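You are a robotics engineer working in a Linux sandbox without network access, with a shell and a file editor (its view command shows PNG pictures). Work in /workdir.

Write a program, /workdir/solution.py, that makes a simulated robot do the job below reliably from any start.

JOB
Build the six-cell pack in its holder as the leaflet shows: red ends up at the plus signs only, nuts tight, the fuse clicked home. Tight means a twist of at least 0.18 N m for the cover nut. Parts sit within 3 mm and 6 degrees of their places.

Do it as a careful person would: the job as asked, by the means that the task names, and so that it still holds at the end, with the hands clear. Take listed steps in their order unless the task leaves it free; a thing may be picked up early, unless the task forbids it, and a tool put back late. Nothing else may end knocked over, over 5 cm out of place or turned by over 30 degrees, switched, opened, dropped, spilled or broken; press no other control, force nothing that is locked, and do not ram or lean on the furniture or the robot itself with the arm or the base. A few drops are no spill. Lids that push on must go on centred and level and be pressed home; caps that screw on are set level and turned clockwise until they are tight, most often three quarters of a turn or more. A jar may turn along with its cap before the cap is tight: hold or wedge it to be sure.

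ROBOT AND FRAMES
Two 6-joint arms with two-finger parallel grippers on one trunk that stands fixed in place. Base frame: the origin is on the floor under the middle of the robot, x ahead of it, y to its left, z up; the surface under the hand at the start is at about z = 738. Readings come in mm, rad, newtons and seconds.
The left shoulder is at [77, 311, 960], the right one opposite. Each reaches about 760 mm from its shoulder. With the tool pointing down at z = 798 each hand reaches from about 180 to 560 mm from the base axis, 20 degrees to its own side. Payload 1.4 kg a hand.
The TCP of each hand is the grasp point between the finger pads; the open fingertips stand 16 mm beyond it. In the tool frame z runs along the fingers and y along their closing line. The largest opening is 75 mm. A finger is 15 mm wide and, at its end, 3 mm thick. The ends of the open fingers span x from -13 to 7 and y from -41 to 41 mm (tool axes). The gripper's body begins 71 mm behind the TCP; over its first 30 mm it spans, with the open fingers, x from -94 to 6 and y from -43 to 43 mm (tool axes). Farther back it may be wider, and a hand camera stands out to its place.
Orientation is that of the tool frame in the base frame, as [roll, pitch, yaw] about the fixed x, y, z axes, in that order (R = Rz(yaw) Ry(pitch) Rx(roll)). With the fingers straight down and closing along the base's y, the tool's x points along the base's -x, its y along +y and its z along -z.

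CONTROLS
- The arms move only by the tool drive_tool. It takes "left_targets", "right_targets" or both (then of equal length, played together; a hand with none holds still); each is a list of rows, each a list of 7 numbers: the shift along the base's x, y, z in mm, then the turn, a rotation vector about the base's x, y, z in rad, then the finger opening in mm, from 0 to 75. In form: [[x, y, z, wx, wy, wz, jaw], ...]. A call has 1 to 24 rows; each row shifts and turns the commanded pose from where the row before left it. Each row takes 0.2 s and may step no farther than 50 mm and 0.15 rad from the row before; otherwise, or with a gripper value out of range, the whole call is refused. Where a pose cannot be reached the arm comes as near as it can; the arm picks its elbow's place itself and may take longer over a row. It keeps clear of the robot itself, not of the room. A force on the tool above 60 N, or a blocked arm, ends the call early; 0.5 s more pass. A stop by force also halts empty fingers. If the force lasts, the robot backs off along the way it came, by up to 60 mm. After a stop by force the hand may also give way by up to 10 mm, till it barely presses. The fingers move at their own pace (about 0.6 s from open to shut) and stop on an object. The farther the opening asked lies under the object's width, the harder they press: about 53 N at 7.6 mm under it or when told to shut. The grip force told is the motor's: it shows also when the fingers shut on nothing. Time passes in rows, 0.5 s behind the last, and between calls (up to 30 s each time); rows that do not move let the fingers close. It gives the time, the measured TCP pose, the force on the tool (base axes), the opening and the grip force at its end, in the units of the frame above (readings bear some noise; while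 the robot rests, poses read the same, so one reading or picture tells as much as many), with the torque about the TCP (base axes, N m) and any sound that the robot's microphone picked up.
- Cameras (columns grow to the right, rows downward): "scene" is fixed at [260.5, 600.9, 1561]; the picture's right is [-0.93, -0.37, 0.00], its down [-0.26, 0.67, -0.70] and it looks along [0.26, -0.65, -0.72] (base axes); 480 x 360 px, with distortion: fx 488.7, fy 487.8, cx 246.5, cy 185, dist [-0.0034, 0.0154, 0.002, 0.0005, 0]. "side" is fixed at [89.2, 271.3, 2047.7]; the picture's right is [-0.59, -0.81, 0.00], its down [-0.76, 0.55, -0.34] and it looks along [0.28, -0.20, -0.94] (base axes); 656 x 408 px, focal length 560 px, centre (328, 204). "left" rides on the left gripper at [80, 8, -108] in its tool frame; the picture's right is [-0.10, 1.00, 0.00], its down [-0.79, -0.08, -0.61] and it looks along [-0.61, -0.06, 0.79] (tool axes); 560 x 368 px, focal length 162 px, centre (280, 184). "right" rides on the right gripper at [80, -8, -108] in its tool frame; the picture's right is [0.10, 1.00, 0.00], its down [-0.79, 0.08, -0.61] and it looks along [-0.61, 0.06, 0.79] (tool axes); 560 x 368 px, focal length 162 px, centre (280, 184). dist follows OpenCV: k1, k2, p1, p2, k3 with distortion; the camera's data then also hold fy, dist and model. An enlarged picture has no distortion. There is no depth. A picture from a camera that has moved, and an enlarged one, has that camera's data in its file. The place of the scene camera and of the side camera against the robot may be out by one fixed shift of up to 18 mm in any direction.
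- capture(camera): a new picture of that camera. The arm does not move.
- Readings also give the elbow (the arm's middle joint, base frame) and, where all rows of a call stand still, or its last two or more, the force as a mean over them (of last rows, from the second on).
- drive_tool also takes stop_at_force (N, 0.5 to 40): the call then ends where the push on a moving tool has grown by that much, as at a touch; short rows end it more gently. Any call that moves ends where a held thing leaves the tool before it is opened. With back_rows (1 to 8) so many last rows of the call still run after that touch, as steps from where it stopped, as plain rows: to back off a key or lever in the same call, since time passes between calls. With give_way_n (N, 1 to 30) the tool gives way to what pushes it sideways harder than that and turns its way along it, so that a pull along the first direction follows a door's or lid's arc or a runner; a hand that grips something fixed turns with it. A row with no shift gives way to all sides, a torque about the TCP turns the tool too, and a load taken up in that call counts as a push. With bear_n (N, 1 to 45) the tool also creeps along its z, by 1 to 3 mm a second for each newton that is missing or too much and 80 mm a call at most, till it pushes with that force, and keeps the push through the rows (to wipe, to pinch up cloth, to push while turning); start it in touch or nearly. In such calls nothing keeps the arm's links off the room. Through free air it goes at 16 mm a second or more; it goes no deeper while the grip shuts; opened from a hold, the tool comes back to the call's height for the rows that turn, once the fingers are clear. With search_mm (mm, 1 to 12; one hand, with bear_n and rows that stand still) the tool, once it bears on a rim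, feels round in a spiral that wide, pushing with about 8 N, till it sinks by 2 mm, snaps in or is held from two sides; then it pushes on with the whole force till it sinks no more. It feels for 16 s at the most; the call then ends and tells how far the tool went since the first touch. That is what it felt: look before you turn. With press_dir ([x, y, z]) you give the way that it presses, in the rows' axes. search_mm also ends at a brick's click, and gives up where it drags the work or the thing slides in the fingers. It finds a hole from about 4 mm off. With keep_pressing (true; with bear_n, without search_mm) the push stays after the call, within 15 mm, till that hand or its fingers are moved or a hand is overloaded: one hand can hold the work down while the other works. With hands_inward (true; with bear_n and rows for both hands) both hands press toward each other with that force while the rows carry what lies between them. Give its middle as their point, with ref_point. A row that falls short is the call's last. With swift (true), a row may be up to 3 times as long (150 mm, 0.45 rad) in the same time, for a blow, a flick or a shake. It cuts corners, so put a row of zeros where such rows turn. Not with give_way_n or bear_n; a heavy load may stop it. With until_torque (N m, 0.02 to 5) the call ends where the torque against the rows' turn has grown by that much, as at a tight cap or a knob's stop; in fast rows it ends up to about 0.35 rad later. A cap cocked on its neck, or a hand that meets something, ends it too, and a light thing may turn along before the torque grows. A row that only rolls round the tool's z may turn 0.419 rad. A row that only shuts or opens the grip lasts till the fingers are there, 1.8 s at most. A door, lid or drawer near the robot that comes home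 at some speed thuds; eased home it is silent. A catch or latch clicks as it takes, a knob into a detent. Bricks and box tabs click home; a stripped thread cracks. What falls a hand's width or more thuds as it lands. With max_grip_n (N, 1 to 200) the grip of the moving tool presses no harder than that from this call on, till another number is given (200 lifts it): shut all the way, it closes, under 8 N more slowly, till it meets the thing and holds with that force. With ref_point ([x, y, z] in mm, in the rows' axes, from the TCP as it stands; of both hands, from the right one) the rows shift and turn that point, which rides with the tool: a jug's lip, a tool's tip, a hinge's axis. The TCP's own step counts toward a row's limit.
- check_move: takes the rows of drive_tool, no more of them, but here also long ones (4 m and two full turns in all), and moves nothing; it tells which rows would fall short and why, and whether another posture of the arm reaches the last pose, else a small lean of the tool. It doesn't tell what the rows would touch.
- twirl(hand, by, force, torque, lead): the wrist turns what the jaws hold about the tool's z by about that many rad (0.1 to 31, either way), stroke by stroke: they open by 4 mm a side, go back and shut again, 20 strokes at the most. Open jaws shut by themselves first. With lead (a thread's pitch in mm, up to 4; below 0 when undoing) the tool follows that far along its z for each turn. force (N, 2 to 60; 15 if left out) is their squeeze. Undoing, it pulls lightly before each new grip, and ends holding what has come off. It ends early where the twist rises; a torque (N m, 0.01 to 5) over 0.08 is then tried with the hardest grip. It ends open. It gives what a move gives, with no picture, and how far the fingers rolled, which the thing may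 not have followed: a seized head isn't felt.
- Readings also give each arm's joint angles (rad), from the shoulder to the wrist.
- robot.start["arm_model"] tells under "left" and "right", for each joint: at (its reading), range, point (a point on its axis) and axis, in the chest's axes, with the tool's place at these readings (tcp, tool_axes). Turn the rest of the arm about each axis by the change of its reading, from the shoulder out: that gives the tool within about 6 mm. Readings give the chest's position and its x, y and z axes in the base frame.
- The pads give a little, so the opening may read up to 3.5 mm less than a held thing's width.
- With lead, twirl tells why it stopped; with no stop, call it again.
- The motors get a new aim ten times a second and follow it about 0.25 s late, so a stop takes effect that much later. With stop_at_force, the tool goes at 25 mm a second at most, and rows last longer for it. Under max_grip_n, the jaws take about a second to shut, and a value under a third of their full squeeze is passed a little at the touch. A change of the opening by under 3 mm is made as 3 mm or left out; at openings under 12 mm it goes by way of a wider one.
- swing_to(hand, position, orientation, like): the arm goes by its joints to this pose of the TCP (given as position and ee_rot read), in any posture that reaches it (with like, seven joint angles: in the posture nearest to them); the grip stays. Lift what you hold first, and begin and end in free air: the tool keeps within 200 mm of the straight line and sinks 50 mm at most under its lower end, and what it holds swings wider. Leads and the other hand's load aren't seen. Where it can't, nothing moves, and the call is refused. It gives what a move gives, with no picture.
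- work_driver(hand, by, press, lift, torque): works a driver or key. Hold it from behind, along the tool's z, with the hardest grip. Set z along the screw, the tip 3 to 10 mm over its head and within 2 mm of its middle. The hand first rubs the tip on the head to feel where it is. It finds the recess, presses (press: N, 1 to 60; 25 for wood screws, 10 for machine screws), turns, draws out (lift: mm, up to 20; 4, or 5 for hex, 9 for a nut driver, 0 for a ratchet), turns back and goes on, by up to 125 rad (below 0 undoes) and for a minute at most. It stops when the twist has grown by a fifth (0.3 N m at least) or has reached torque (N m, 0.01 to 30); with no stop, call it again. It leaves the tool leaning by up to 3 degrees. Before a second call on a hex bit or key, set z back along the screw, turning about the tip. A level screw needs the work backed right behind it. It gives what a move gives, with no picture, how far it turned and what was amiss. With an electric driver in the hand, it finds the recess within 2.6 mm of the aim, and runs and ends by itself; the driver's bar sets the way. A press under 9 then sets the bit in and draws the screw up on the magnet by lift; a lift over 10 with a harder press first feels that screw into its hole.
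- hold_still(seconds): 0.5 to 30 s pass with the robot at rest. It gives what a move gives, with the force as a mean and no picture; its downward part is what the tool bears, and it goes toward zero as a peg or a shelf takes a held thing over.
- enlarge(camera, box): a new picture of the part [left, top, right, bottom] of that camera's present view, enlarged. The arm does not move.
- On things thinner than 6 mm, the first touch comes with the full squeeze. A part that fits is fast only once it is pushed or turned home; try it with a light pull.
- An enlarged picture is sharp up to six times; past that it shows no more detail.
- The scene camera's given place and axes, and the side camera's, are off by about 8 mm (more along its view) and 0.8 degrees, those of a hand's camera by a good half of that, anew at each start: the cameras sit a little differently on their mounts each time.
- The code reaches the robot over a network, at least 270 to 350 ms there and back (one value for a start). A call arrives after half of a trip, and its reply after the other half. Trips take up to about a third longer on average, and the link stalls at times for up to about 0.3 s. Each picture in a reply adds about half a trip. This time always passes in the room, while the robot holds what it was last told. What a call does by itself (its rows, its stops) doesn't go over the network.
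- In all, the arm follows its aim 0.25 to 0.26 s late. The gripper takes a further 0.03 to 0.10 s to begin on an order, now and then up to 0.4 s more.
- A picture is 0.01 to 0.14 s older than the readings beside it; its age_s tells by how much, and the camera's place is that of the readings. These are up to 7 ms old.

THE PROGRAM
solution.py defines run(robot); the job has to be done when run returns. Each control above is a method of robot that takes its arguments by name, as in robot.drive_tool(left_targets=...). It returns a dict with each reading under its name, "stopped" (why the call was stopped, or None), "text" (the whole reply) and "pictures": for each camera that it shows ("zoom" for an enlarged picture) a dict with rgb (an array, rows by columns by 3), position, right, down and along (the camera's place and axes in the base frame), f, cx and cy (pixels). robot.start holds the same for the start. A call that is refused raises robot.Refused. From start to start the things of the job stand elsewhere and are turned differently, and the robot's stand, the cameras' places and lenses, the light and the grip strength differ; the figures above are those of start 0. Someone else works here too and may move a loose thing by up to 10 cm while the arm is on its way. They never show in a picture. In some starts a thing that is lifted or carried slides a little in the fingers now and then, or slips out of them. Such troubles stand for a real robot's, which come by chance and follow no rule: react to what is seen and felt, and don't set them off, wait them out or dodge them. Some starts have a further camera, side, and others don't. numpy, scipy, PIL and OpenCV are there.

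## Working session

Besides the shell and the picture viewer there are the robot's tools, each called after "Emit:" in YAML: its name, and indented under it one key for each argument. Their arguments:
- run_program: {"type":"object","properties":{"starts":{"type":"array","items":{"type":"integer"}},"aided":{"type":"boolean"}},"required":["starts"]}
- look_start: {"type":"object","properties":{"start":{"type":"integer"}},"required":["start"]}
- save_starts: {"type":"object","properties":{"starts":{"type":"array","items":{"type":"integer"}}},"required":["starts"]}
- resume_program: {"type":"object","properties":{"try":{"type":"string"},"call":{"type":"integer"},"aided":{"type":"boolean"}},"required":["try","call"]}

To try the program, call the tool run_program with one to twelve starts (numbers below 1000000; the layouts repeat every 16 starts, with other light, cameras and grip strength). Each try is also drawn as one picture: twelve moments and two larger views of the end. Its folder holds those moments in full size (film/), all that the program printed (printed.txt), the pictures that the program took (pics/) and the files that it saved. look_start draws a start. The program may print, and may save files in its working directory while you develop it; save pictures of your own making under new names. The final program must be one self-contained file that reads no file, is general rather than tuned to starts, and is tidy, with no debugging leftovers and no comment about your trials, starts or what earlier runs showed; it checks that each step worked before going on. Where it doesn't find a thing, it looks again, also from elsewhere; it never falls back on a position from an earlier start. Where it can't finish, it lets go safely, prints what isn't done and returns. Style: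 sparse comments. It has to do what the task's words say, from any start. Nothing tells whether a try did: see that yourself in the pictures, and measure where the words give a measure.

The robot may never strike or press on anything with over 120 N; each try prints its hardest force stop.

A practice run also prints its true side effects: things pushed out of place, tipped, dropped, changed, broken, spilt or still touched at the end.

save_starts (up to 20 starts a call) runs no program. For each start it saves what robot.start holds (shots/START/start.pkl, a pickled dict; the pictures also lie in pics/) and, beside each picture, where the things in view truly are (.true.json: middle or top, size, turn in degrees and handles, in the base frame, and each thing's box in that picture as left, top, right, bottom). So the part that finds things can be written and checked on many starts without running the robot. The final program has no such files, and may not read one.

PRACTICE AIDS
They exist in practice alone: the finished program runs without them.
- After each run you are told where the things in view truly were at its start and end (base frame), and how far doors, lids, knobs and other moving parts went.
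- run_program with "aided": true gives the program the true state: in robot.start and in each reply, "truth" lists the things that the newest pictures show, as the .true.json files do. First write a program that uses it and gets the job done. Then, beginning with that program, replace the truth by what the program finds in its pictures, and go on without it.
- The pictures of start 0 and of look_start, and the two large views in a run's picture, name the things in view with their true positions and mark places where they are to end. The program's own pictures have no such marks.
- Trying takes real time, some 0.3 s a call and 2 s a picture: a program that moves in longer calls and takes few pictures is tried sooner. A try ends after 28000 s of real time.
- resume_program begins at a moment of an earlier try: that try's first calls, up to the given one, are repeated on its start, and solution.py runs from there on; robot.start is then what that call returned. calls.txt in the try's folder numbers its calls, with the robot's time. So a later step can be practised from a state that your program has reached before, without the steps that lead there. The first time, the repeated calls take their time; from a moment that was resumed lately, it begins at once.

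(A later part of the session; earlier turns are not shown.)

```bash
cd /workdir && cat src/h_job.py; cat dev/spy.py; cat dev/plan.py; cat dev/ed.py dev/build.py
```

```text
# ------------------------------------------------------------------ the job

BOARD_SEAT, COVER_SEAT = 74.4, 30.7
LID = COVER_SEAT + COVER_H
FUSE_SEAT = LID + SOCKET_H

LEAFLET = [(kind, (i * PITCH, j * PITCH / 2, CELL_SEAT))
           for kind, i, j in ((PLUS, 0, 1), (PLUS, -1, -1), (PLUS, 1, -1), (MINUS, -1, 1), (MINUS, 1, 1), (MINUS, 0, -1))]
LEAFLET += [(CONTACT_BOARD, (0, 0, BOARD_SEAT)), (PACK_COVER, (0, 0, COVER_SEAT)),
            (COVER_NUT, (POST, 0, LID)), (COVER_NUT, (-POST, 0, LID)), (PLUG_FUSE, (0, 0, FUSE_SEAT))]

# Heights of a part's origin over the plate: where it is clear of all, where it enters, where it may be let go
# if it sticks, where it is let go. play: how far off it may be as it enters. ends: how far from its middle it
# enters. push: the most that it is urged with (N).
Way = collections.namedtuple("Way", "clear mouth enough stop play ends push")
WAYS = {PLUS: Way(90, DECK, 23, 18, 2.5, 0, 1.2), MINUS: Way(90, DECK, 23, 18, 2.5, 0, 1.2),
        CONTACT_BOARD: Way(112, POST_TOP, BOARD_SEAT + 3, BOARD_SEAT, 1, POST, 1.2),
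        PACK_COVER: Way(114, POST_TOP - 52, COVER_SEAT + 3, COVER_SEAT, 1, POST, 1.2),
        COVER_NUT: Way(110, POST_TOP, 93, 90, 1.5, 0, 1.2),
        PLUG_FUSE: Way(124, FUSE_SEAT + 11.5, FUSE_SEAT + 8, FUSE_SEAT + 4.5, 1, 10, 3.6)}


class Gauge:
    """Measures where the held part is against the pack, with the worker's camera and perhaps the other hand's."""

    def __init__(self, scene, seat, arm, *watchers):
        self.scene, self.seat, self.arm, self.drift = scene, seat, arm, np.eye(4)
        self.skews = {eye: (np.eye(4), spread(6, 0.6)) for eye in (*watchers, arm)}
        self.read(8, afresh=True)

    def views(self, eye, afresh):
        part, (holder, case) = self.arm.held, self.scene.built[:2]
        small = part.kind.hull.radius < 25
        if afresh or not small:
            yield eye.look(np.vstack([part.corners, holder.corners, case.corners]), 4)
        if small:
            yield eye.look(around(np.vstack([part.corners, Thing(part.kind, case.T @ self.seat).corners]), 8))

    def read(self, slack=3, afresh=False):
        """Sets pose, the part's pose in the case's frame."""
        arm, part, case = self.arm, self.arm.held, self.scene.built[1]
        arm.check_grip()
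        part.T = self.drift @ arm.T @ arm.hold
        estimates = [(inv(case.T) @ part.T, spread(slack, slack))]
        for eye, (skew, cov) in self.skews.items():
            hand = [] if eye is arm else [(fingers(arm.width), skew @ part.T @ inv(arm.hold), 1.5)]
            cov = cov + (spread(1.5, 0.2) if eye is arm else spread(0.3, 0.05))
            for view in self.views(eye, afresh):
                guess = view.tool @ arm.hold if eye is arm else skew @ part.T
                skew, cov = self.skews[eye] = self.scene.anchor(view, skew, cov, slack, hand)
            others = self.scene.scenery(view, part.middle, part, skew=skew) + hand
            for reach in slack, 12:
                fit = locate(view, part.kind.shape, [guess], spread(reach, (reach, reach, 0.1 if part.kind.round else reach)),
                             reach, others, 1 if reach < 4 else 3)
                if fit.good:
                    unsure = fit.cov(spread(10, 5)) + carried(cov, fit.T, skew @ case.T)
                    estimates.append((inv(skew @ case.T) @ fit.T, unsure + spread(0.15, 0.1) + along(view, fit.T)))
                    arm.hold = inv(view.tool) @ fit.T if eye is arm else arm.hold
                    break
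        if len(estimates) == 1:
            raise Setback(f"the {part.kind.name} is not to be seen in the fingers")
        self.pose = blend(estimates)
        part.T = case.T @ self.pose
        self.drift = part.T @ inv(arm.T @ arm.hold)


def along(view, T):
    """Covariance for how poorly one picture tells a distance."""
    ray = np.r_[apply(inv(T), view.T[:3, 3]), 0, 0, 0]
    return 0.005**2 * np.outer(ray, ray)


class Job(Bench):
    @property
    def case(self):
        return self.built[1]

    def skew(self, arm):
        """How far this arm's reckoning is off at the pack."""
        view = arm.look(np.vstack([t.corners for t in self.built]), 4)
        return self.anchor(view, np.eye(4), spread(5, 0.6), 7)[0]

    def rise(self, arm, thing, seat):
        """Measures a part that sits in the pack, and gives its height over its seat."""
        skew, kind = self.skew(arm), thing.kind
        home, most = shifted(thing.T, EZ * (seat + self.case.T[2, 3] - thing.T[2, 3])), WAYS[kind].enough - seat
        guesses = [skew @ shifted(home, EZ * h) for h in np.arange(0, most + 2, 4)]
        view = arm.look(np.vstack([around(Thing(kind, T).corners, 3) for T in guesses]))
        lean, others = 3 if kind in (PLUS, MINUS, PLUG_FUSE) else 1, self.scenery(view, thing.middle, thing, skew=skew)
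        fit = locate(view, kind.shape, guesses, spread((0.5, 0.5, 4), (lean, lean, 0.5)), 5, others, 6)
        off = (inv(skew @ home) @ fit.T)[:3, 3]
        if not fit.good or norm(off[:2]) > 3 or not -2.5 < off[2] < most + 3 or agreement(view, kind.shape, fit.T, others) < 0.5:
            raise Setback(f"the {kind.name} is not in its place")
        thing.T = shifted(home, off[2] * EZ) if kind in (COVER_NUT, PACK_COVER) else inv(skew) @ fit.T
        return off[2]

    def feed(self, gauge, way, aside):
        """Lowers the held part into its place in small steps, by sight. False if it sticks."""
        arm, part, stalls, last = gauge.arm, gauge.arm.held, 0, np.inf
        for _ in range(24):
            height = gauge.pose[2, 3] + way.ends * abs(gauge.pose[2, 0])
            over, off = height - way.mouth, norm((gauge.pose - gauge.seat)[:2, 3] - aside)
            drop = np.clip(0.6 * over + 0.5, 0.5, 20) * (off < 6)
            if over < -2.5 or over < 2.5 * way.play and off < way.play - 1:
                drop = min(height - way.stop, 16)
            if over < 1 and height > last - 0.4:
                stalls, drop = stalls + 1, 0.5
            elif over < -2.5:
                stalls = min(stalls, 1)
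            last = height
            if height < way.stop + 2 or stalls > (3 if height < way.enough else 5) or arm.T[2, 3] - arm.goal[2, 3] > 14:
                break
            if stalls > 3:
                arm.wiggle(1.5 * stalls - 3.5)
            else:
                want = self.case.T @ pose((*(gauge.seat[:2, 3] + aside), gauge.pose[2, 3] - drop), gauge.seat[:3, :3])
                if part.kind.round:
                    want = pose(want[:3, 3], rot(between(part.T[:3, 2], EZ)) @ part.T[:3, :3])
                arm.move(want @ inv(part.T) @ arm.goal, 4, wrench(-EZ * way.push * stalls / 3, part.T[:3, 3] - arm.T[:3, 3]))
            gauge.read()
        return height < way.enough and off < 3.5

    def watchers(self, arm, x):
        """Brings the other hand's camera up, if there is a place for it."""
        other = self.other(arm)
        P = vantage(other, arm, arm.goal, apply(self.case.T, (x, 0, 92)),
                    np.vstack([self.built[0].corners, apply(arm.goal @ arm.hold, arm.held.kind.hull.points[::20])]))
        if P is None:
            return []
        other.jaw = 75.0
        self.cross(other, P)
        return [other]

    def insert(self, kind, x, y):
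        """Fetches a part, feeds it into its place and lets go. Gives the arm, which is left over the part."""
        way, watchers = WAYS[kind], []
        plan = self.fetch(kind, [self.case.T @ pose((x, y, way.stop)) @ S for S in kind.turns])
        arm, part, seat = plan.arm, plan.arm.held, inv(self.case.T) @ plan.goal
        self.travel(arm, shifted(plan.goal, EZ * (way.clear - way.stop)) @ inv(arm.hold))
        for again, aside in enumerate(np.array([(0, 0), (0, 0), (0.7, 0.7), (-0.7, -0.7), (0.7, -0.7), (-0.7, 0.7)])):
            if not watchers and (again or way.play < 2):
                watchers = self.watchers(arm, x)
            arm.settle()
            self.sight_held(arm)
            gauge = Gauge(self, seat, arm, *watchers)
            if kind is PLUG_FUSE:
                aside = aside + (inv(self.case.T) @ self.part(PACK_COVER).T)[:2, 3]
            if self.feed(gauge, way, aside):
                break
            arm.shift(EZ * (arm.T[2, 3] - arm.goal[2, 3] + 8 + max(0, way.mouth - gauge.pose[2, 3])), 4, load=NO_LOAD)
        else:
            raise Setback(f"the {kind.name} does not go in")
        arm.shift(0 * EZ, load=NO_LOAD)
        arm.let_go(SPARE - 2)
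        part.T = self.case.T @ seat
        self.loose.remove(part)
        self.built.append(part)
        return arm

    def part(self, kind):
        return next(t for t in reversed(self.built) if t.kind is kind)

    def hover(self, part):
        """Brings shut fingers over a part in the pack. Gives the arm and the pose at which they touch its top."""
        def touching(yaw, tilt):
            P = tool((*part.middle[:2], part.corners[:, 2].max()), yaw, tilt)
            return P @ pose((-5.5, 0, -16))

        square = wrap(heading(self.case.T[:3, 1]), np.pi)
        _, arm, yaw, tilt = max(((min(0.8, self.ease(part, arm, 0, touching(square + yaw, tilt))) - tilt - 0.2 * abs(yaw), arm, square + yaw, tilt)
                                 for arm in self.arms for yaw in rad(np.arange(-60, 61, 15)) for tilt in TILTS[TILTS > 0.1]), key=FIRST)
        self.travel(arm, shifted(touching(yaw, tilt), 35 * EZ))
        return arm, functools.partial(touching, yaw, tilt)

    def press(self, part, seat):
        """Presses a part down, harder and harder until it snaps in. Gives the arm."""
        arm, touching = self.hover(part)
        travel = self.rise(arm, part, seat)
        arm.jaw = 0.0
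        arm.move(shifted(self.skew(arm) @ touching(), 8 * EZ), 5)
        arm.trim(1.2)
        arm.shift(-8 * EZ, 3)
        for force in 2, 5, 8, 11, 14, 17, 20, 24, 28:
            arm.shift(0 * EZ, load=wrench(-force * EZ, arm.goal[:3, :3] @ (5.5, 0, 16)), rows=5)
            if arm.snapped or norm((arm.goal - arm.T)[:3, 3]) > travel + 5 + 0.35 * force:
                break
        arm.shift(0 * EZ, load=NO_LOAD, rows=8)
        arm.shift(35 * EZ, 8)
        arm.grip(50)
        return arm

    def stroke(self, nut):
        """The arm, and the poses of the longest clockwise stroke that it can make round a nut."""
        axis, best = apply(self.case.T, (*apply(inv(self.case.T), nut.middle)[:2], LID + 3)), (0, None, None)
        for arm, tilt in itertools.product(self.arms, rad((20, 25, 30, 35, 40, 45))):
            P = tool(axis, 0, tilt) @ pose(-PINCH)
            P = shifted(P, EZ * (axis[2] - apply(P, TIP_CORNERS)[:, 2].min()))
            ring = [turned(P, EZ * yaw, axis) for yaw in rad(np.arange(150, -151, -6))]
            for easy, poses in itertools.groupby(ring, lambda T: self.ease(nut, arm, 18, T) > 0.3):
                poses = list(poses)
                cut = max(0, len(poses) - 24)
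                if easy and (worth := min(len(poses), 26) - 20 * tilt + 20) > best[0]:
                    best = worth, arm, poses[cut // 2:][:24]
        if best[1] is None:
            raise Setback("no hand can turn the nut")
        return best[1:]

    def tighten(self, nut):
        """Runs a nut down, stroke by stroke, until it sits on the lid and resists."""
        arm, stroke = self.stroke(nut)
        stroke, lead = [inv(self.case.T) @ T for T in stroke], 0.8 * (len(stroke) - 1) / 60
        arm.jaw = 18 + SPARE
        self.travel(arm, shifted(self.case.T @ stroke[0], 25 * EZ))
        firm, idle = 0, 0
        for _ in range(18):
            gap = self.rise(arm, nut, LID)
            if firm > 1 and gap < 1.5:
                return arm.shift(45 * EZ, 10)
            path = list(self.skew(arm) @ self.case.T @ stroke)
            arm.move(path[0], 5)
            arm.trim(1.2)
            idle += gap < 1
            for _ in range(int(np.clip(gap / lead, 1, 5))):
                arm.grip(0)
                try:
                    arm.play(path[1:], [wrench(-1.5 * (gap > 4.5) * EZ)] * len(path), until_torque=0.3 if idle < 7 else 0.21)
                    firm = 0
                except Stopped as stop:
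                    firm += "torque" in str(stop)
                arm.grip(18 + SPARE)
                done = min(range(len(path)), key=lambda i: norm(rotvec(inv(path[i]) @ arm.T)))
                arm.play(path[done::-1], [NO_LOAD] * len(path))
                if firm > 1:
                    break
        raise Setback("the nut does not come tight")

    def finish(self, arm, part, seat):
        """Sees a part home."""
        if part.kind is COVER_NUT:
            return self.tighten(part)
        for last in False, False, True:
            heard = part.kind is not PLUG_FUSE or last or any(a.snapped for a in self.arms)
            if self.rise(arm, part, seat) < 1.5 and heard:
                return
            if not last:
                arm = self.press(part, seat)
        raise Setback(f"the {part.kind.name} does not go home")

    def recover(self, n, kind, place):
        """Empties the hands and looks at everything anew. The part in hand may have dropped into its place."""
        self.withdraw()
        self.built[n:] = [Thing(kind, self.case.T @ pose(place))]
        try:
            self.rise(self.hover(self.built[n])[0], self.built[n], place[2])
        except Setback:
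            self.built.pop()
        self.survey()
        if sum(t.kind is kind for t in self.rest()) > STOCK[kind]:
            del self.built[n:]

    def step(self, n, kind, place):
        self.tried = []
        for arm in self.arms:
            arm.snapped = False
        for attempt in range(6):
            try:
                if attempt:
                    self.recover(n, kind, place)
                arm = self.insert(kind, *place[:2]) if len(self.built) <= n else self.hover(self.built[n])[0]
                return self.finish(arm, self.built[n], place[2])
            except (Setback, self.robot.Refused) as trouble:
                print(f"{kind.name}: {trouble}")
        raise Setback(f"the {kind.name} could not be fitted")


def run(robot):
    job, done = Job(robot), 0
    try:
        job.get_bearings()
        for kind, place in LEAFLET:
            job.step(done + 2, kind, place)
            done += 1
    except (Setback, robot.Refused) as trouble:
        print(f"Stopping: {trouble}.")
    with contextlib.suppress(Setback, robot.Refused):
        job.withdraw()
    print("Not done: " + ", ".join(kind.name for kind, _ in LEAFLET[done:]) if LEAFLET[done:] else "The pack is built.")
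import pickle as _pk, time as _tm, sys as _sys, os as _os, traceback as _tb, builtins as _bi
np.set_printoptions(precision=2, suppress=True, linewidth=220)
_log=None; _n=[0,0]
def say(*a):
    print(*[round(float(x),2) if isinstance(x,(float,np.floating)) else x for x in a],file=_log,flush=True)
def print(*a,**k):
    if 'file' not in k: _bi.print('>>',*a,file=_log,flush=True)
    _bi.print(*a,**k)
def _who(depth=2,n=2):
    f=_sys._getframe(depth); out=[]
    while f and len(out)<n:
        if f.f_code.co_name not in('play','move','shift','zoom','look','<lambda>','_play','_locate','_zoom','_grip','<listcomp>','<genexpr>'): out.append(f.f_code.co_name)
        f=f.f_back
    return '<'.join(out)
def show(T): return f"{np.round(T[:3,3],1)} {np.round(np.degrees(Rotation.from_matrix(T[:3,:3]).as_euler('xyz')),1)}"
def showtool(T): return f"{np.round(T[:3,3],1)} y{np.degrees(heading(np.cross(T[:3,1],EZ))):.0f} t{np.degrees(np.arctan2(-T[2,0],-T[2,2])):.0f}"
class _Robot:
    def __init__(s,r): s._r=r; s.start=r.start; s.Refused=r.Refused
    def __getattr__(s,name):
        f=getattr(s._r,name)
        def call(**k):
            _n[1]+=1; r=f(**k)
            if name not in('enlarge','capture') and _notes(r): say('   NOTE',_n[1],*_notes(r))
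            if r.get('truth'):
                with open('truth.pkl','ab') as o: _pk.dump((_n[1],r['truth']),o)
            if name=='drive_tool':
                with open('rows.pkl','ab') as o: _pk.dump((_n[1],k,{a:b for a,b in r.items() if a not in('pictures','truth')}),o)
            return r
        return call
def _notes(r): return [l for l in r['text'].split('\n') if l and not l.startswith(('time:','left_','right_','chest','stops so far','left joints allow','right joints allow'))]
def _state(self): return f"F{np.round(self.read('contact_force')).astype(int)} M{np.round(self.read('torque'),2)} w{self.width}/{self.read('grip_force'):.0f}"
_play0=Arm.play
def _play(self,path,loads=None,**o):
    try: _play0(self,path,loads,**o)
    finally:
        if abs(self.load).max()>0: o=dict(o,load=round(float(self.load[2]),1))
        say(f"#{_n[1]} {self.hand[0]} {_who()} n{len(path)} {showtool(path[-1])} miss{np.round(self.T[:3,3]-path[-1][:3,3],1)}",_state(self),o or '')
Arm.play=_play
_grip0=Arm.grip
def _grip(self,jaw,*a,**k):
    n=_n[1]; _grip0(self,jaw,*a,**k)
    if n<_n[1]: say(f"#{_n[1]} {self.hand[0]} {_who()} grip {jaw:.0f}",_state(self))
Arm.grip=_grip
def _wrap(cls,name,after=None,before=None):
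    f=getattr(cls,name)
    def _locate(*a,**k):
        if before: before(*a,**k)
        t=_tm.process_time(); r=f(*a,**k); t=_tm.process_time()-t
        if after: after(r,t,*a)
        return r
    setattr(cls,name,_locate)
def _plan(p): return p and f"{p.arm.hand} ease {p.ease:.2f} w{p.width} from {showtool(p.start@p.grasp)} to {showtool(p.goal@p.grasp)}"
_wrap(Gauge,'read',lambda r,t,g,*a: say('   GAUGE',show(inv(pose(g.seat[:3,3]*(1,1,0)))@g.pose@inv(pose(R=g.seat[:3,:3]))),'hold',show(g.arm.hold)))
_wrap(Job,'rise',lambda r,t,j,arm,thing,*a: say('   RISE',thing.kind.name,r))
_wrap(Bench,'pick',before=lambda j,thing,plan: say('PICK',thing.kind.name,_plan(plan)))
_wrap(Bench,'stopover',lambda r,t,*a: say('STOPOVER',_plan(r),f'{t:.1f}s'))
_wrap(Bench,'survey',lambda r,t,j,*a: say('SURVEY',f'{t:.1f}s table {j.table:.1f}',*[f'\n      {x.kind.name} {show(x.T)}' for x in j.built[:2]+j.loose]))
_KINDS={k.name:k for k in list(globals().values()) if isinstance(k,Kind)}
def _keep(j,n,*a):
    say(f'STEP {n-2} call {_n[1]} t={j.arms[0].reply["time"]:.0f}/{j.arms[1].reply["time"]:.0f} cpu {_tm.process_time():.0f}')
    _pk.dump(dict(call=_n[1],table=j.table,built=[(t.kind.name,t.T) for t in j.built],loose=[(t.kind.name,t.T) for t in j.loose],
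        arms=[{k:v for k,v in a.__dict__.items() if k not in('robot','reply','held')} for a in j.arms]),open(f'state{n-2}.pkl','wb'))
_wrap(Job,'step',before=_keep)
def restore(robot,path):
    d=_pk.load(open(path,'rb')); robot.start=dict(robot.start,pictures={a['hand']:a['lens'] for a in d['arms']})
    j=Job(robot); j.table=d['table']; j.built,j.loose=([Thing(_KINDS[k],T) for k,T in d[key]] for key in('built','loose'))
    for a,x in zip(j.arms,d['arms']): a.__dict__.update(x)
    _n[1]=d['call']; return j
_zoom0=Arm.view
def _zoom(self,frame):
    v=_zoom0(self,frame); v.n=_n[1]
    if _sys._getframe(2).f_code.co_name=='panorama': return v
    _os.makedirs('v',exist_ok=True)
    cv2.imwrite(f'v/{v.n:04d}.png',v.rgb[:,:,::-1])
    _pk.dump(dict(f=v.f[0],cx=v.centre[0]+.5,cy=v.centre[1]+.5,T=v.T,tool=v.tool,q=v.q,hand=self.hand,width=self.width,who=_who()),open(f'v/{v.n:04d}.pkl','wb'))
    return v
Arm.view=_zoom
def _name(shape):
    return next((k for k,x in globals().items() if x is shape),f'shape{len(shape)}')
_locate0=locate
def _locate(view,shape,guesses,cov,slack,others=(),keep=3):
    t=_tm.process_time(); f=_locate0(view,shape,guesses,cov,slack,others,keep); t=_tm.process_time()-t
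    n=getattr(view,'n',0)
    if _who(n=1) in('trials','proof'): return f
    say(f"  @{n} {_who(n=2)} {_name(shape)} s{f.score:.2f} n{f.count} {show(f.T)} moved{np.round(f.T[:3,3]-guesses[0][:3,3],1)} {t:.1f}s")
    if n:
        with open(f'v/{n:04d}.fits','ab') as o: _pk.dump(dict(shape=_name(shape),T=f.T,guesses=guesses,cov=cov,slack=slack,others=[(_name(s),T,g) for s,T,g in others],score=f.score),o)
    return f
locate=_locate
_run0=run
def run(robot):
    global _log
    _log=open('log.txt','w'); _pk.dump({a:b for a,b in robot.start.items() if a!='pictures'},open('start.pkl','wb')); t=_tm.time()
    try: _run0(_Robot(robot))
    except Exception:
        _tb.print_exc(file=_log); _bi.print(_tb.format_exc()[-600:])
    say('calls',_n[1],'real',_tm.time()-t,'cpu',_tm.process_time())
"""plan.py RUN.START step... : dry run of the planner on a saved state"""
from see import *
KINDS={k.name:k for k in list(globals().values()) if isinstance(k,Kind)}
def showtool(T): return f"{np.round(T[:3,3]).astype(int)} y{np.degrees(heading(np.cross(T[:3,1],EZ))):.0f} t{np.degrees(np.arctan2(-T[2,0],-T[2,2])):.0f}"
def sp(p): return p and f"{p.arm.hand} {p.ease:.2f} w{p.width} {showtool(p.start@p.grasp)} -> {showtool(p.goal@p.grasp)}"
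def state(r,n):
    d=load(f'{run_dir(r)}/state{n}.pkl')
    class R: start=load('/workdir/shots/0/start.pkl')
    j=Job(R); j.table=d['table']; j.built,j.loose=([Thing(KINDS[k],T) for k,T in d[key]] for key in('built','loose'))
    for a,x in zip(j.arms,d['arms']): a.__dict__.update(x)
    return j
def dry(j,n,quiet=False):
    kind,(x,y,z)=LEAFLET[n]; got=[]
    def pick(t,p): got.append(t); quiet or print('  ',n,t.kind.name,sp(p)); p.arm.held=t
    def down(a,T): a.held.T=T
    j.pick,j.set_down=pick,down
    p=j.fetch(kind,[j.case.T@pose((x,y,WAYS[kind].stop))@S for S in kind.turns]); t=got[-1]; j.loose.remove(t); j.built.append(t); t.T=j.case.T@pose((x,y,z)); return p,len(got)
if __name__=='__main__':
    for n in map(int,sys.argv[2:]): t=time.time(); dry(state(sys.argv[1],n),n); print(f'{time.time()-t:.1f}s')
def ed(name,*pairs):
    import glob
    f=glob.glob(f'/workdir/src/{name}_*.py')[0] if len(name)==1 else '/workdir/'+name; s=open(f).read()
    for a,b in zip(pairs[::2],pairs[1::2]):
        if isinstance(a,tuple):
            i=s.index(a[0]); j=s.index(a[1],i+1) if a[1] else len(s); s=s[:i]+b+s[j:]
        else:
            assert s.count(a)==1,(s.count(a),a); s=s.replace(a,b)
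    open(f,'w').write(s)
"""build.py [main.py] : dev build (logging + optional replacement run); build.py final : the plain program"""
import glob,sys
text=''.join(open(f).read() for f in sorted(glob.glob('/workdir/src/[a-y]_*.py')))
if sys.argv[1:]!=['final']:
    for f in sys.argv[1:]: text+='\n\n'+open(f).read()
    text+='\n\n'+open('/workdir/dev/spy.py').read()
open('/workdir/solution.py','w').write(text)
compile(text,'solution.py','exec'); print(len(text.split('\n')),'lines')
```

```bash
cd /workdir && cat dev/see.py dev/g.py dev/lg.py dev/tr.py; ls runs | tail -5; ls runs/030* | head -30; df -h /workdir | tail -1
```

```text
"""see.py RUN cols scale n1 n2 ... : tiles the pictures of a run with their fits"""
from lib import *
def run_dir(r): return sorted(glob.glob(f'/workdir/runs/{r.replace(".","_start")}*'))[0]
def get(r,n):
    d=load(f'{run_dir(r)}/v/{n:04d}.pkl'); d['rgb']=cv2.imread(f'{run_dir(r)}/v/{n:04d}.png')[:,:,::-1].copy()
    v=View(d,d['T']); v.tool=d['tool']; v.d=d; v.fits=[]
    f=f'{run_dir(r)}/v/{n:04d}.fits'
    if os.path.exists(f):
        with open(f,'rb') as o:
            while True:
                try: v.fits.append(pickle.load(o))
                except EOFError: break
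    def shp(s): return globals()[s] if s in globals() else fingers(d['width']) if s=='shape4' else HOLDER+CASE
    for x in v.fits: x['shape']=shp(x['shape']); x['others']=[(shp(s),T,g) for s,T,g in x['others']]
    return v
if __name__=='__main__':
    os.path.exists('/workdir/out/a.png') and os.remove('/workdir/out/a.png')
    r,cols,k=sys.argv[1],int(sys.argv[2]),float(sys.argv[3]); ims=[]
    for n in sys.argv[4:]:
        plain=n.endswith('p'); v=get(r,int(n.rstrip('p'))); im=cv2.resize(v.rgb[:,:,::-1],None,fx=k,fy=k,interpolation=cv2.INTER_CUBIC)
        for x in ([] if plain else v.fits): im=overlay(v,[(x['shape'],x['T'])],k,x['others'],im)
        im=np.ascontiguousarray(im[::-1,::-1]); cv2.putText(im,n,(4,16),0,0.55,(0,255,255),1); ims.append(im)
    while len(ims)%cols: ims.append(0*ims[0])
    cv2.imwrite('/workdir/out/a.png',np.vstack([np.hstack(ims[i:i+cols]) for i in range(0,len(ims),cols)]))
"""g.py RUN.START from to : gauge trace, one short item per step"""
import sys,glob,re
d=glob.glob(f'/workdir/runs/{sys.argv[1].replace(".","_start")}')[0]; a,b=map(int,sys.argv[2:4]); n=0; out=''; ex=''
for l in open(d+'/log.txt'):
    if m:=re.match(r'(?:#|  @)(\d+)',l): n=int(m[1])
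    if not a<=n<=b: continue
    if l.startswith(('PICK','>>')): out+='\n'+l
    if m:=re.match(r'#\d+ (.) (cross<watchers|insert|wiggle).*? (\[.*\] y\S+ t\S+)',l): out+=f'{m[2]} {m[3] if "cross" in m[2] else ""}\n' if m[2]!='wiggle' else 'W'
    if m:=re.search(r'miss\[(.*?)\] F\[(.*?)\]',l): ex='m'+','.join(f'{float(x):.0f}' for x in m[1].split())+' F'+m[2].split()[2]+(' L'+re.search(r"load': -(\S+)}",l)[1] if "load'" in l else '')
    if m:=re.search(r'read<\S+ \S+ s(\S+) n(\d+)',l): ex+=f' {m[1][1:]}/{m[2]}'
    if m:=re.match(r'   GAUGE \[(.*?)\] \[(.*?)\]',l): out+=f'{n} '+' '.join(m[1].split())+' ('+' '.join(f'{float(x):.0f}' for x in m[2].split())+f') {ex}\n'; ex=''
print(out.replace('-0,','0,').replace('-0 ','0 ').replace('-0)','0)'))
"""lg.py RUN.START [from to] [-v] : compact log. no range = overview"""
import sys,glob,re
a=[x for x in sys.argv[1:] if x[0]!='-']; v='-v' in sys.argv
for d in sorted(glob.glob(f'/workdir/runs/{a[0].replace(".","_start")}'+('' if '.' in a[0] else '_*'))):
    L=open(d+'/log.txt').read().split('\n'); n=0; print('==',d[14:])
    if len(a)==1:
        out=''
        for l in L:
            if m:=re.match(r'(?:#|  @)(\d+)',l): n=int(m[1])
            if m:=re.match(r'STEP (\d+) call (\d+)',l): out+=f' |{m[1]}@{m[2]}'
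            elif l.startswith('STOPOVER'): out+=' via'+'-'*('None' in l)
            elif m:=re.match(r'PICK .* (l|r)\w+ ease (\S+) .* t(\S+) to .* t(\S+)',l): out+=f' {m[1]}{float(m[2]):.1f}'
            elif l.startswith('>>'): out+=f'\n   {n} '+l[:150]+'\n'
            elif 'NOTE' in l and 'torque' not in l and 'held thing left' not in l: out+=f'\n   '+l.strip()[:130]+'\n'
            elif l.startswith(('calls','Traceback')) or 'Error' in l: out+=' '+l
        print(out.replace('\n\n','\n')); continue
    for l in L:
        if m:=re.match(r'(?:#|  @)(\d+)',l): n=int(m[1])
        if not int(a[1])<=n<=int(a[2]): continue
        m=re.search(r' s(\d\.\d+) n(\d+)',l)
        if not v and m and ('anchor' in l or 'read<' in l) and (float(m[1])>0.5 or 'anchor' in l and m[2]=='0'): continue
        if not v: l=re.sub(r' hold .*| M\[.*?\]|<\w+| \d+\.\ds$','',l) if 'tighten' not in l else l
        print(re.sub(r' +',' ',l).replace('[ ','[').replace('. ',' ').replace('.]',']').replace(' ]',']')[:190])
"""tr.py RUN.START name [from to]: changes of the true places of things with that name"""
import sys,glob,pickle
d=sorted(glob.glob(f'/workdir/runs/{sys.argv[1].replace(".","_start")}'))[0]; a,b=map(int,sys.argv[3:5]) if len(sys.argv)>3 else (0,9999); seen=set()
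with open(d+'/truth.pkl','rb') as o:
    while True:
        try: n,ts=pickle.load(o)
        except EOFError: break
        for t in ts:
            k=(t['name'],tuple(round(c) for c in t['centre']),round(t['tilt']))
            if sys.argv[2] in t['name'] and k not in seen:
                seen.add(k)
                if a<=n<=b: print(n,*k,round(t['yaw']))
030_start2
030_start3
030_start4
030_start8
030_start9
runs/030_start1:
calls.txt
film
film.png
log.txt
pics
printed.txt
rows.pkl
solution.py
start.pkl
state0.pkl
state1.pkl
state2.pkl
state3.pkl
state4.pkl
state5.pkl
state6.pkl
state7.pkl
truth.pkl
v

runs/030_start10:
calls.txt
film
film.png
log.txt
pics
printed.txt
rows.pkl
solution.py
/dev/vda        252G  6.0G   76G   8% /
```

View /workdir/start0/pics/000_scene.png

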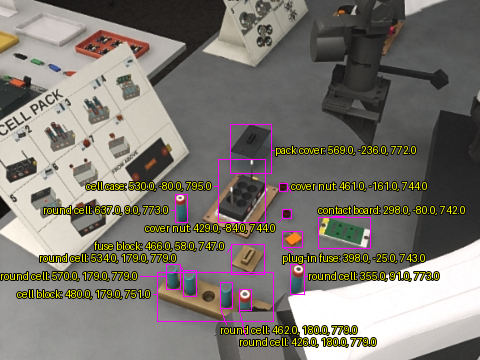

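```bash
cd /workdir/dev && python g.py 030.3 915 1000 | head -40; python lg.py 030.3 955 968 -v | cut -c1-150 | head -40
```

```text
PICK fuse left ease 1.97 w29 from [383.5 108.7 750.4] y-120 t-10 to [519.6  70.9 855.8] y0 t80
cross<watchers [515.1 -89.6 935.6] y25 t45
937 6.5 -2.6 125.2 (1 0 -2) m6,-1,9 F0 .72/63 .64/85
940 -1.2 0.2 122.8 (-1 0 0) m0,1,-2 F-2 .78/63 .68/95
943 -2.2 2.5 117.1 (0 0 0) m2,2,0 F3 .67/47 .65/93
946 -3.3 -0.2 109.1 (0 0 0) m0,3,-2 F1 .83/52 .64/79
949 -2.1 0.2 109. (0 0 0) m0,4,-1 F0 .82/58 .66/77
952 -1.3 -0.4 107.1 (-2 0 1) m0,5,-3 F3 L1.2 .67/30 .66/74
955 -1.2 -0.7 107. (0 0 1) m0,5,-2 F2 L1.2 .71/30 .67/76
958 -0.7 -1.3 106.7 (-1 0 0) m0,5,-2 F1 L2.4 .61/28 .71/81
961 -0.7 -1.6 106.5 (-1 1 -1) m-2,6,-3 F5 L3.6 .52/27 .69/77
W964 -0.7 -1.3 106.1 (1 0 -1) m-2,6,-3 F2 L3.6 .53/25 .59/33 .72/78
W967 -0.3 -0.2 105.8 (1 0 0) m-1,5,-3 F4 L3.6 .74/43 .68/71
insert 
973 0.2 2.7 112.7 (5 0 -2) m0,3,-3 F-2 .67/44 .70/97
976 2.4 1.7 111.1 (0 0 -1) m1,-1,2 F-1 .66/53 .72/99
979 1.5 2.2 113.1 (0 -1 0) m2,-2,6 F-1 .76/59 .67/92
982 -1.8 0.8 110.6 (0 0 -1) m2,-2,6 F1 .73/48 .64/89
985 -1.2 0.4 108.3 (0 0 1) m2,-1,6 F0 .86/48 .78/89
988 -0.2 0.4 108.1 (-1 0 0) m1,-1,6 F1 .76/39 .67/78
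991 -0.2 -0. 107.3 (-1 0 1) m1,-1,5 F4 L1.2 .72/38 .73/82
994 -0.3 -0.3 107.2 (-1 0 1) m1,-1,6 F4 L1.2 .57/26 .67/74
997 -0.1 -0.6 106.7 (-1 0 0) m0,-2,5 F4 L2.4 .54/26 .73/81
1000 -0.2 -0. 106.4 (0 0 0) m-1,-2,6 F4 L2.4 .55/26 .71/77

== 030_start3
 @955 anchor<read HOLDER s0.00 n0 [531.5 71.7 738.6] [-0.1 0.2 -90.5] moved[0 0 0] 0.0s
 @955 anchor<read CASE s0.00 n0 [531.1 71.8 738.6] [-0.1 0.2 -89.9] moved[0 0 0] 0.0s
 @955 anchor<read COVER s0.78 n90 [531.9 71.7 769.3] [0.1 -0.2 89.9] moved[0.3 -0.2 -0.4] 0.0s
 @955 read<feed FUSE s0.67 n76 [533.5 72.1 846.5] [2.2 -0.6 91.2] moved[-0 -0 0] 0.0s
 GAUGE [-1.2 -0.7 107] [-0.5 -0.1 0.9] hold [10.6 0.1 15.9] [-95.9 0.2 90]
#956 l feed<insert n2 [518.7 66.5 858.9] y-1 t82 miss[-0.4 5.4 -2.5] F[-2 1 1] M[0 -0.04 0] w27.9/58 {'load': -2.4}
 @957 anchor<read HOLDER s0.00 n0 [533.6 68.8 740.3] [-0.2 -0.3 -90.8] moved[0 0 0] 0.0s
 @957 anchor<read CASE s0.00 n0 [533.1 68.9 740.3] [-0.2 -0.3 -90.2] moved[0 0 0] 0.0s
 @957 anchor<read COVER s0.95 n198 [533.8 69.2 771.3] [0.2 0.3 89.6] moved[0.1 -0.1 -0] 0.0s
 @957 read<feed FUSE s0.61 n28 [532.3 70.4 847.1] [-0 0.1 89] moved[-0.8 -0.1 0.3] 0.0s
 @958 anchor<read HOLDER s0.00 n0 [531.8 71.5 738.2] [-0.1 0.2 -90.5] moved[0 0 0] 0.0s
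 @958 anchor<read CASE s0.00 n0 [531.3 71.6 738.2] [-0.1 0.2 -89.9] moved[0 0 0] 0.0s
 @958 anchor<read COVER s0.79 n91 [532.1 72.4 768.8] [0.2 -0.2 89.9] moved[0.2 0.7 -0.5] 0.0s
 @958 read<feed FUSE s0.71 n81 [533.8 72.2 845.6] [2 -0.7 90.4] moved[-0.1 -0 -0] 0.0s
 GAUGE [-0.7 -1.3 106.7] [-1.3 0.1 0.4] hold [10.7 0 15.9] [-95.7 0.2 89.9]
#959 l feed<insert n2 [519.9 66.5 858.1] y-1 t83 miss[-1.8 6.5 -3.4] F[-3 0 5] M[-0.01 -0.02 0.01] w27.9/58 {'load': -3.6}
 @960 anchor<read HOLDER s0.00 n0 [533.6 68.7 740.2] [-0.2 -0.3 -90.8] moved[0 0 0] 0.0s
 @960 anchor<read CASE s0.00 n0 [533.1 68.8 740.2] [-0.2 -0.3 -90.2] moved[0 0 0] 0.0s
 @960 anchor<read COVER s0.94 n196 [533.9 69.2 771.3] [0.2 0.3 89.5] moved[0.1 -0 -0] 0.0s
 @960 read<feed FUSE s0.52 n27 [532.4 71.4 846.6] [0.3 -0.6 88.7] moved[0.1 0.3 1.1] 0.0s
 @961 anchor<read HOLDER s0.00 n0 [531.9 72.1 737.7] [-0.2 0.2 -90.5] moved[0 0 0] 0.0s
 @961 anchor<read CASE s0.00 n0 [531.4 72.2 737.7] [-0.2 0.2 -89.9] moved[0 0 0] 0.0s
 @961 anchor<read COVER s0.78 n83 [532.8 73.3 768.2] [0.3 -0.3 90] moved[0.6 1 -0.6] 0.0s
 @961 read<feed FUSE s0.69 n77 [534.2 73 844.7] [1 -1.1 89.8] moved[0 0 0] 0.0s
 GAUGE [-0.7 -1.6 106.5] [-0.9 0.6 -0.6] hold [10.7 0 15.9] [-95.8 0.3 90]
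#962 l wiggle<feed n24 [519.9 66.5 858.1] y-1 t83 miss[-1.8 6.1 -3.4] F[-2 0 2] M[-0.01 0.02 -0.03] w27.9/58 {'load': -3.6}
 @963 anchor<read HOLDER s0.00 n0 [533.6 68.7 740.2] [-0.2 -0.3 -90.8] moved[0 0 0] 0.0s
 @963 anchor<read CASE s0.00 n0 [533.2 68.8 740.2] [-0.2 -0.3 -90.2] moved[0 0 0] 0.0s
 @963 anchor<read COVER s0.93 n192 [534 69.2 771.3] [0.2 0.3 89.5] moved[0.1 -0.1 -0.1] 0.0s
 @963 read<feed FUSE s0.53 n25 [531.2 70.1 846.9] [1.5 -0.8 88.2] moved[-0.8 0.4 0.2] 0.0s
 @963 read<feed FUSE s0.59 n33 [530.8 67.4 848] [-3.4 -1.4 89.7] moved[-1.2 -2.2 1.3] 0.1s
 @964 anchor<read HOLDER s0.00 n0 [532.4 73.1 737.1] [-0.3 0.3 -90.4] moved[0 0 0] 0.0s
 @964 anchor<read CASE s0.00 n0 [532 73.2 737.1] [-0.3 0.3 -89.8] moved[0 0 0] 0.0s
 @964 anchor<read COVER s0.72 n85 [533 71.3 768.4] [0.3 -0.3 89.9] moved[0.2 -2 0.2] 0.0s
 @964 read<feed FUSE s0.72 n78 [533.7 71.7 844.4] [0.8 -0.7 89.8] moved[-0 0 -0] 0.0s
 GAUGE [-0.7 -1.3 106.1] [0.7 0.3 -0.7] hold [10.7 0 15.9] [-95.7 0.4 89.7]
#965 l wiggle<feed n24 [519.9 66.5 858.1] y-1 t83 miss[-1.1 4.7 -3.4] F[-3 2 4] M[-0.08 -0.06 0.02] w27.9/58 {'load': -3.6}
 @966 anchor<read HOLDER s0.00 n0 [533.6 68.6 740.2] [-0.2 -0.3 -90.8] moved[0 0 0] 0.0s
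 @966 anchor<read CASE s0.00 n0 [533.2 68.7 740.2] [-0.2 -0.3 -90.3] moved[0 0 0] 0.0s
```

```bash
cd /workdir/dev && python see.py 030.3 3 0.9 945p 957p 966p 946p 958p 967p
```

```text
(no output)
```

View /workdir/out/a.png

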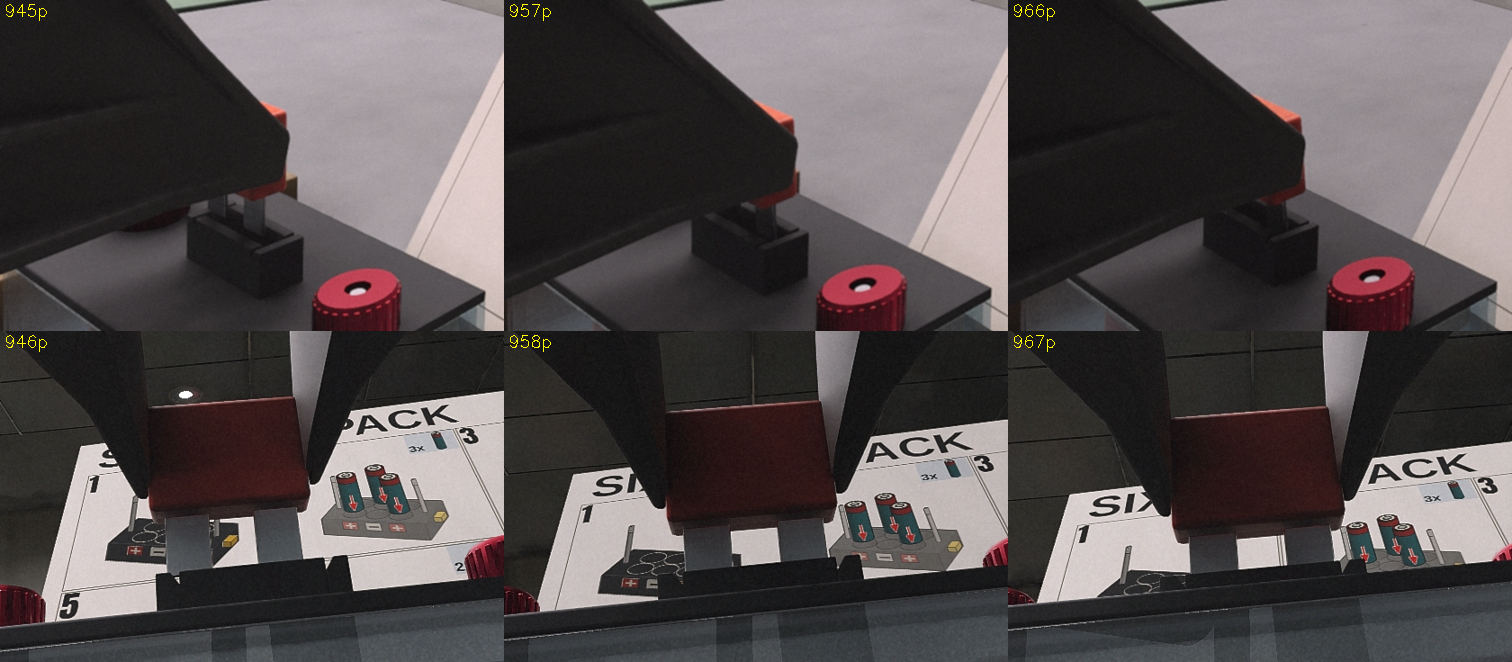

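```bash
cd /workdir/dev && for s in 2 11 9 13; do echo "== $s"; n=$(grep -a "STEP 10" ../runs/030_start$s/log.txt | sed 's/.*call \([0-9]*\).*/\1/'); python g.py 030.$s $n $((n+95)) | cut -c1-100 | sed 's/ \.[0-9]*\/[0-9]*//g' | head -24; done
```

```text
== 2

PICK fuse left ease 1.97 w29 from [259.2  79.5 753.8] y-77 t-12 to [489.2  24.9 862. ] y-6 t75
cross<watchers [ 495.2 -131.4  934. ] y25 t45
1122 7.3 1. 129.1 (1 0 -2) m-2,-2,2 F1
1125 0.6 -0.1 126. (-2 0 0) m-1,-1,-4 F0
1128 -2.7 0.9 118.9 (1 -1 0) m0,1,0 F1
1131 -1.6 -0.9 110.4 (0 0 0) m-1,3,-1 F-3
1134 0.7 0.8 111. (0 0 -1) m-1,2,0 F1
1137 0.3 0.6 107.6 (-1 0 1) m0,2,-1 F1
1140 2. 0.6 108.2 (-2 0 1) m1,1,0 F0
1143 0.4 -0.8 107.3 (-2 1 -1) m0,1,-1 F2 L1.2
1146 0.2 -1.2 106.5 (-1 0 1) m-1,1,-1 F3 L1.2
1149 0.2 -1.5 106.5 (0 0 1) m-2,2,-1 F1 L1.2
1152 0.4 -1.6 105.2 (0 0 0) m-4,2,-2 F6 L2.4
1155 0.8 -0.1 105.1 (1 0 0) m-3,1,2 F2 L1.2
1158 0.6 0.5 103.1 (-1 0 1) m-2,1,1 F6 L2.4
insert 

>> The pack is built.

== 11

PICK fuse left ease 1.97 w31.7 from [528.9  43.9 755.7] y-2 t26 to [342.  -47.4 756. ] y-120 t25

PICK fuse right ease 1.97 w29 from [328.7 -53.5 755.4] y150 t-10 to [497.2 -97.2 860.8] y-4 t80
cross<watchers [520.6  38.7 934. ] y-60 t45
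962 -2.9 0.2 129.1 (1 0 0) m0,1,-2 F-1
965 -1.2 -1.1 115.2 (-2 0 1) m-2,0,-1 F3
968 0.3 1.9 110.2 (0 0 1) m-1,-1,-2 F0
971 0.5 -0.7 108. (1 1 -1) m-1,-1,-2 F4
974 0.2 -1.3 106.9 (0 0 -1) m-2,-2,-2 F3
977 -0.1 -0.1 106.7 (0 0 0) m-2,-4,-1 F2
980 -0.4 -0.2 105.8 (0 0 0) m-3,-4,-2 F3 L1.2
983 -1. 3.1 105.4 (1 0 -1) m-1,-4,2 F2 L1.2
986 -1.5 3.5 104.5 (1 0 0) m1,-4,5 F3 L1.2
989 -0.5 0.9 104.1 (1 0 0) m3,-3,8 F2 L1.2
992 -1.3 0.3 103.9 (0 1 0) m2,-3,9 F4 L1.2
995 -1. -0.3 103.2 (-1 0 0) m1,-3,8 F6 L2.4
insert 

== 9

PICK fuse right ease 1.49 w29 from [326.4 -64.8 751.6] y159 t-16 to [ 524.5 -149.5  862.7] y-6 t75
cross<watchers [585.3  -4.9 936. ] y-45 t45
898 -6.3 4.7 127.8 (4 0 1) m4,-1,4 F-1
901 -0.1 -1.8 121. (-3 0 0) m-2,-1,-5 F-2
904 -1.4 2.1 118.9 (3 1 0) m0,0,-1 F1
907 -0.2 -2.1 108. (0 0 0) m-2,-1,-4 F0
910 -2.2 0.1 111.3 (-1 0 0) m-1,-1,-1 F2
913 -2.6 0.9 109.9 (0 0 0) m0,1,1 F-1
916 -2.1 0.1 109.3 (-1 0 0) m1,0,1 F4
919 -1. -0.4 107.8 (0 0 0) m0,0,0 F3
922 -2.4 -0.1 108.1 (0 0 0) m0,0,1 F1
925 -2.2 -1.7 106.6 (-2 0 0) m0,1,-1 F1 L1.2
928 -2.2 -1.8 106.6 (0 0 0) m-2,2,-1 F4 L1.2
931 -2.1 -1.7 106.4 (0 0 0) m-3,3,-1 F2 L2.4
934 -1.7 -1.5 106. (0 0 0) m-4,3,-2 F5 L3.6
W937 -2.3 -0.6 106.1 (2 0 0) m-4,3,-2 F5 L3.6
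W940 -1.8 -0.5 105.9 (3 0 0) m-4,3,-2 F6 L3.6
insert 
946 1.6 2.6 108.6 (0 0 0) m-2,0,-5 F-2
949 0.7 3.8 110.6 (0 0 1) m2,-1,1 F-2
952 1.7 2. 110.9 (0 0 0) m2,-2,4 F0
955 -0.5 1.2 108. (0 0 0) m2,-2,3 F3
958 -1.6 1.5 108.8 (0 0 0) m2,-1,4 F1
== 13

>> fuse: no hand can take the fuse as it lies

>> fuse: no hand can take the fuse as it lies

>> fuse: no hand can take the fuse as it lies

PICK fuse right ease 0.59 w29 from [452.1  79.9 753.9] y-39 t21 to [501.   80.  855.8] y6 t95

>> fuse: the fingers missed the fuse

PICK fuse left ease 1.54 w31.7 from [428.6  78.8 749.6] y-128 t-21 to [299.5 179.6 751.9] y-30 t-20
```

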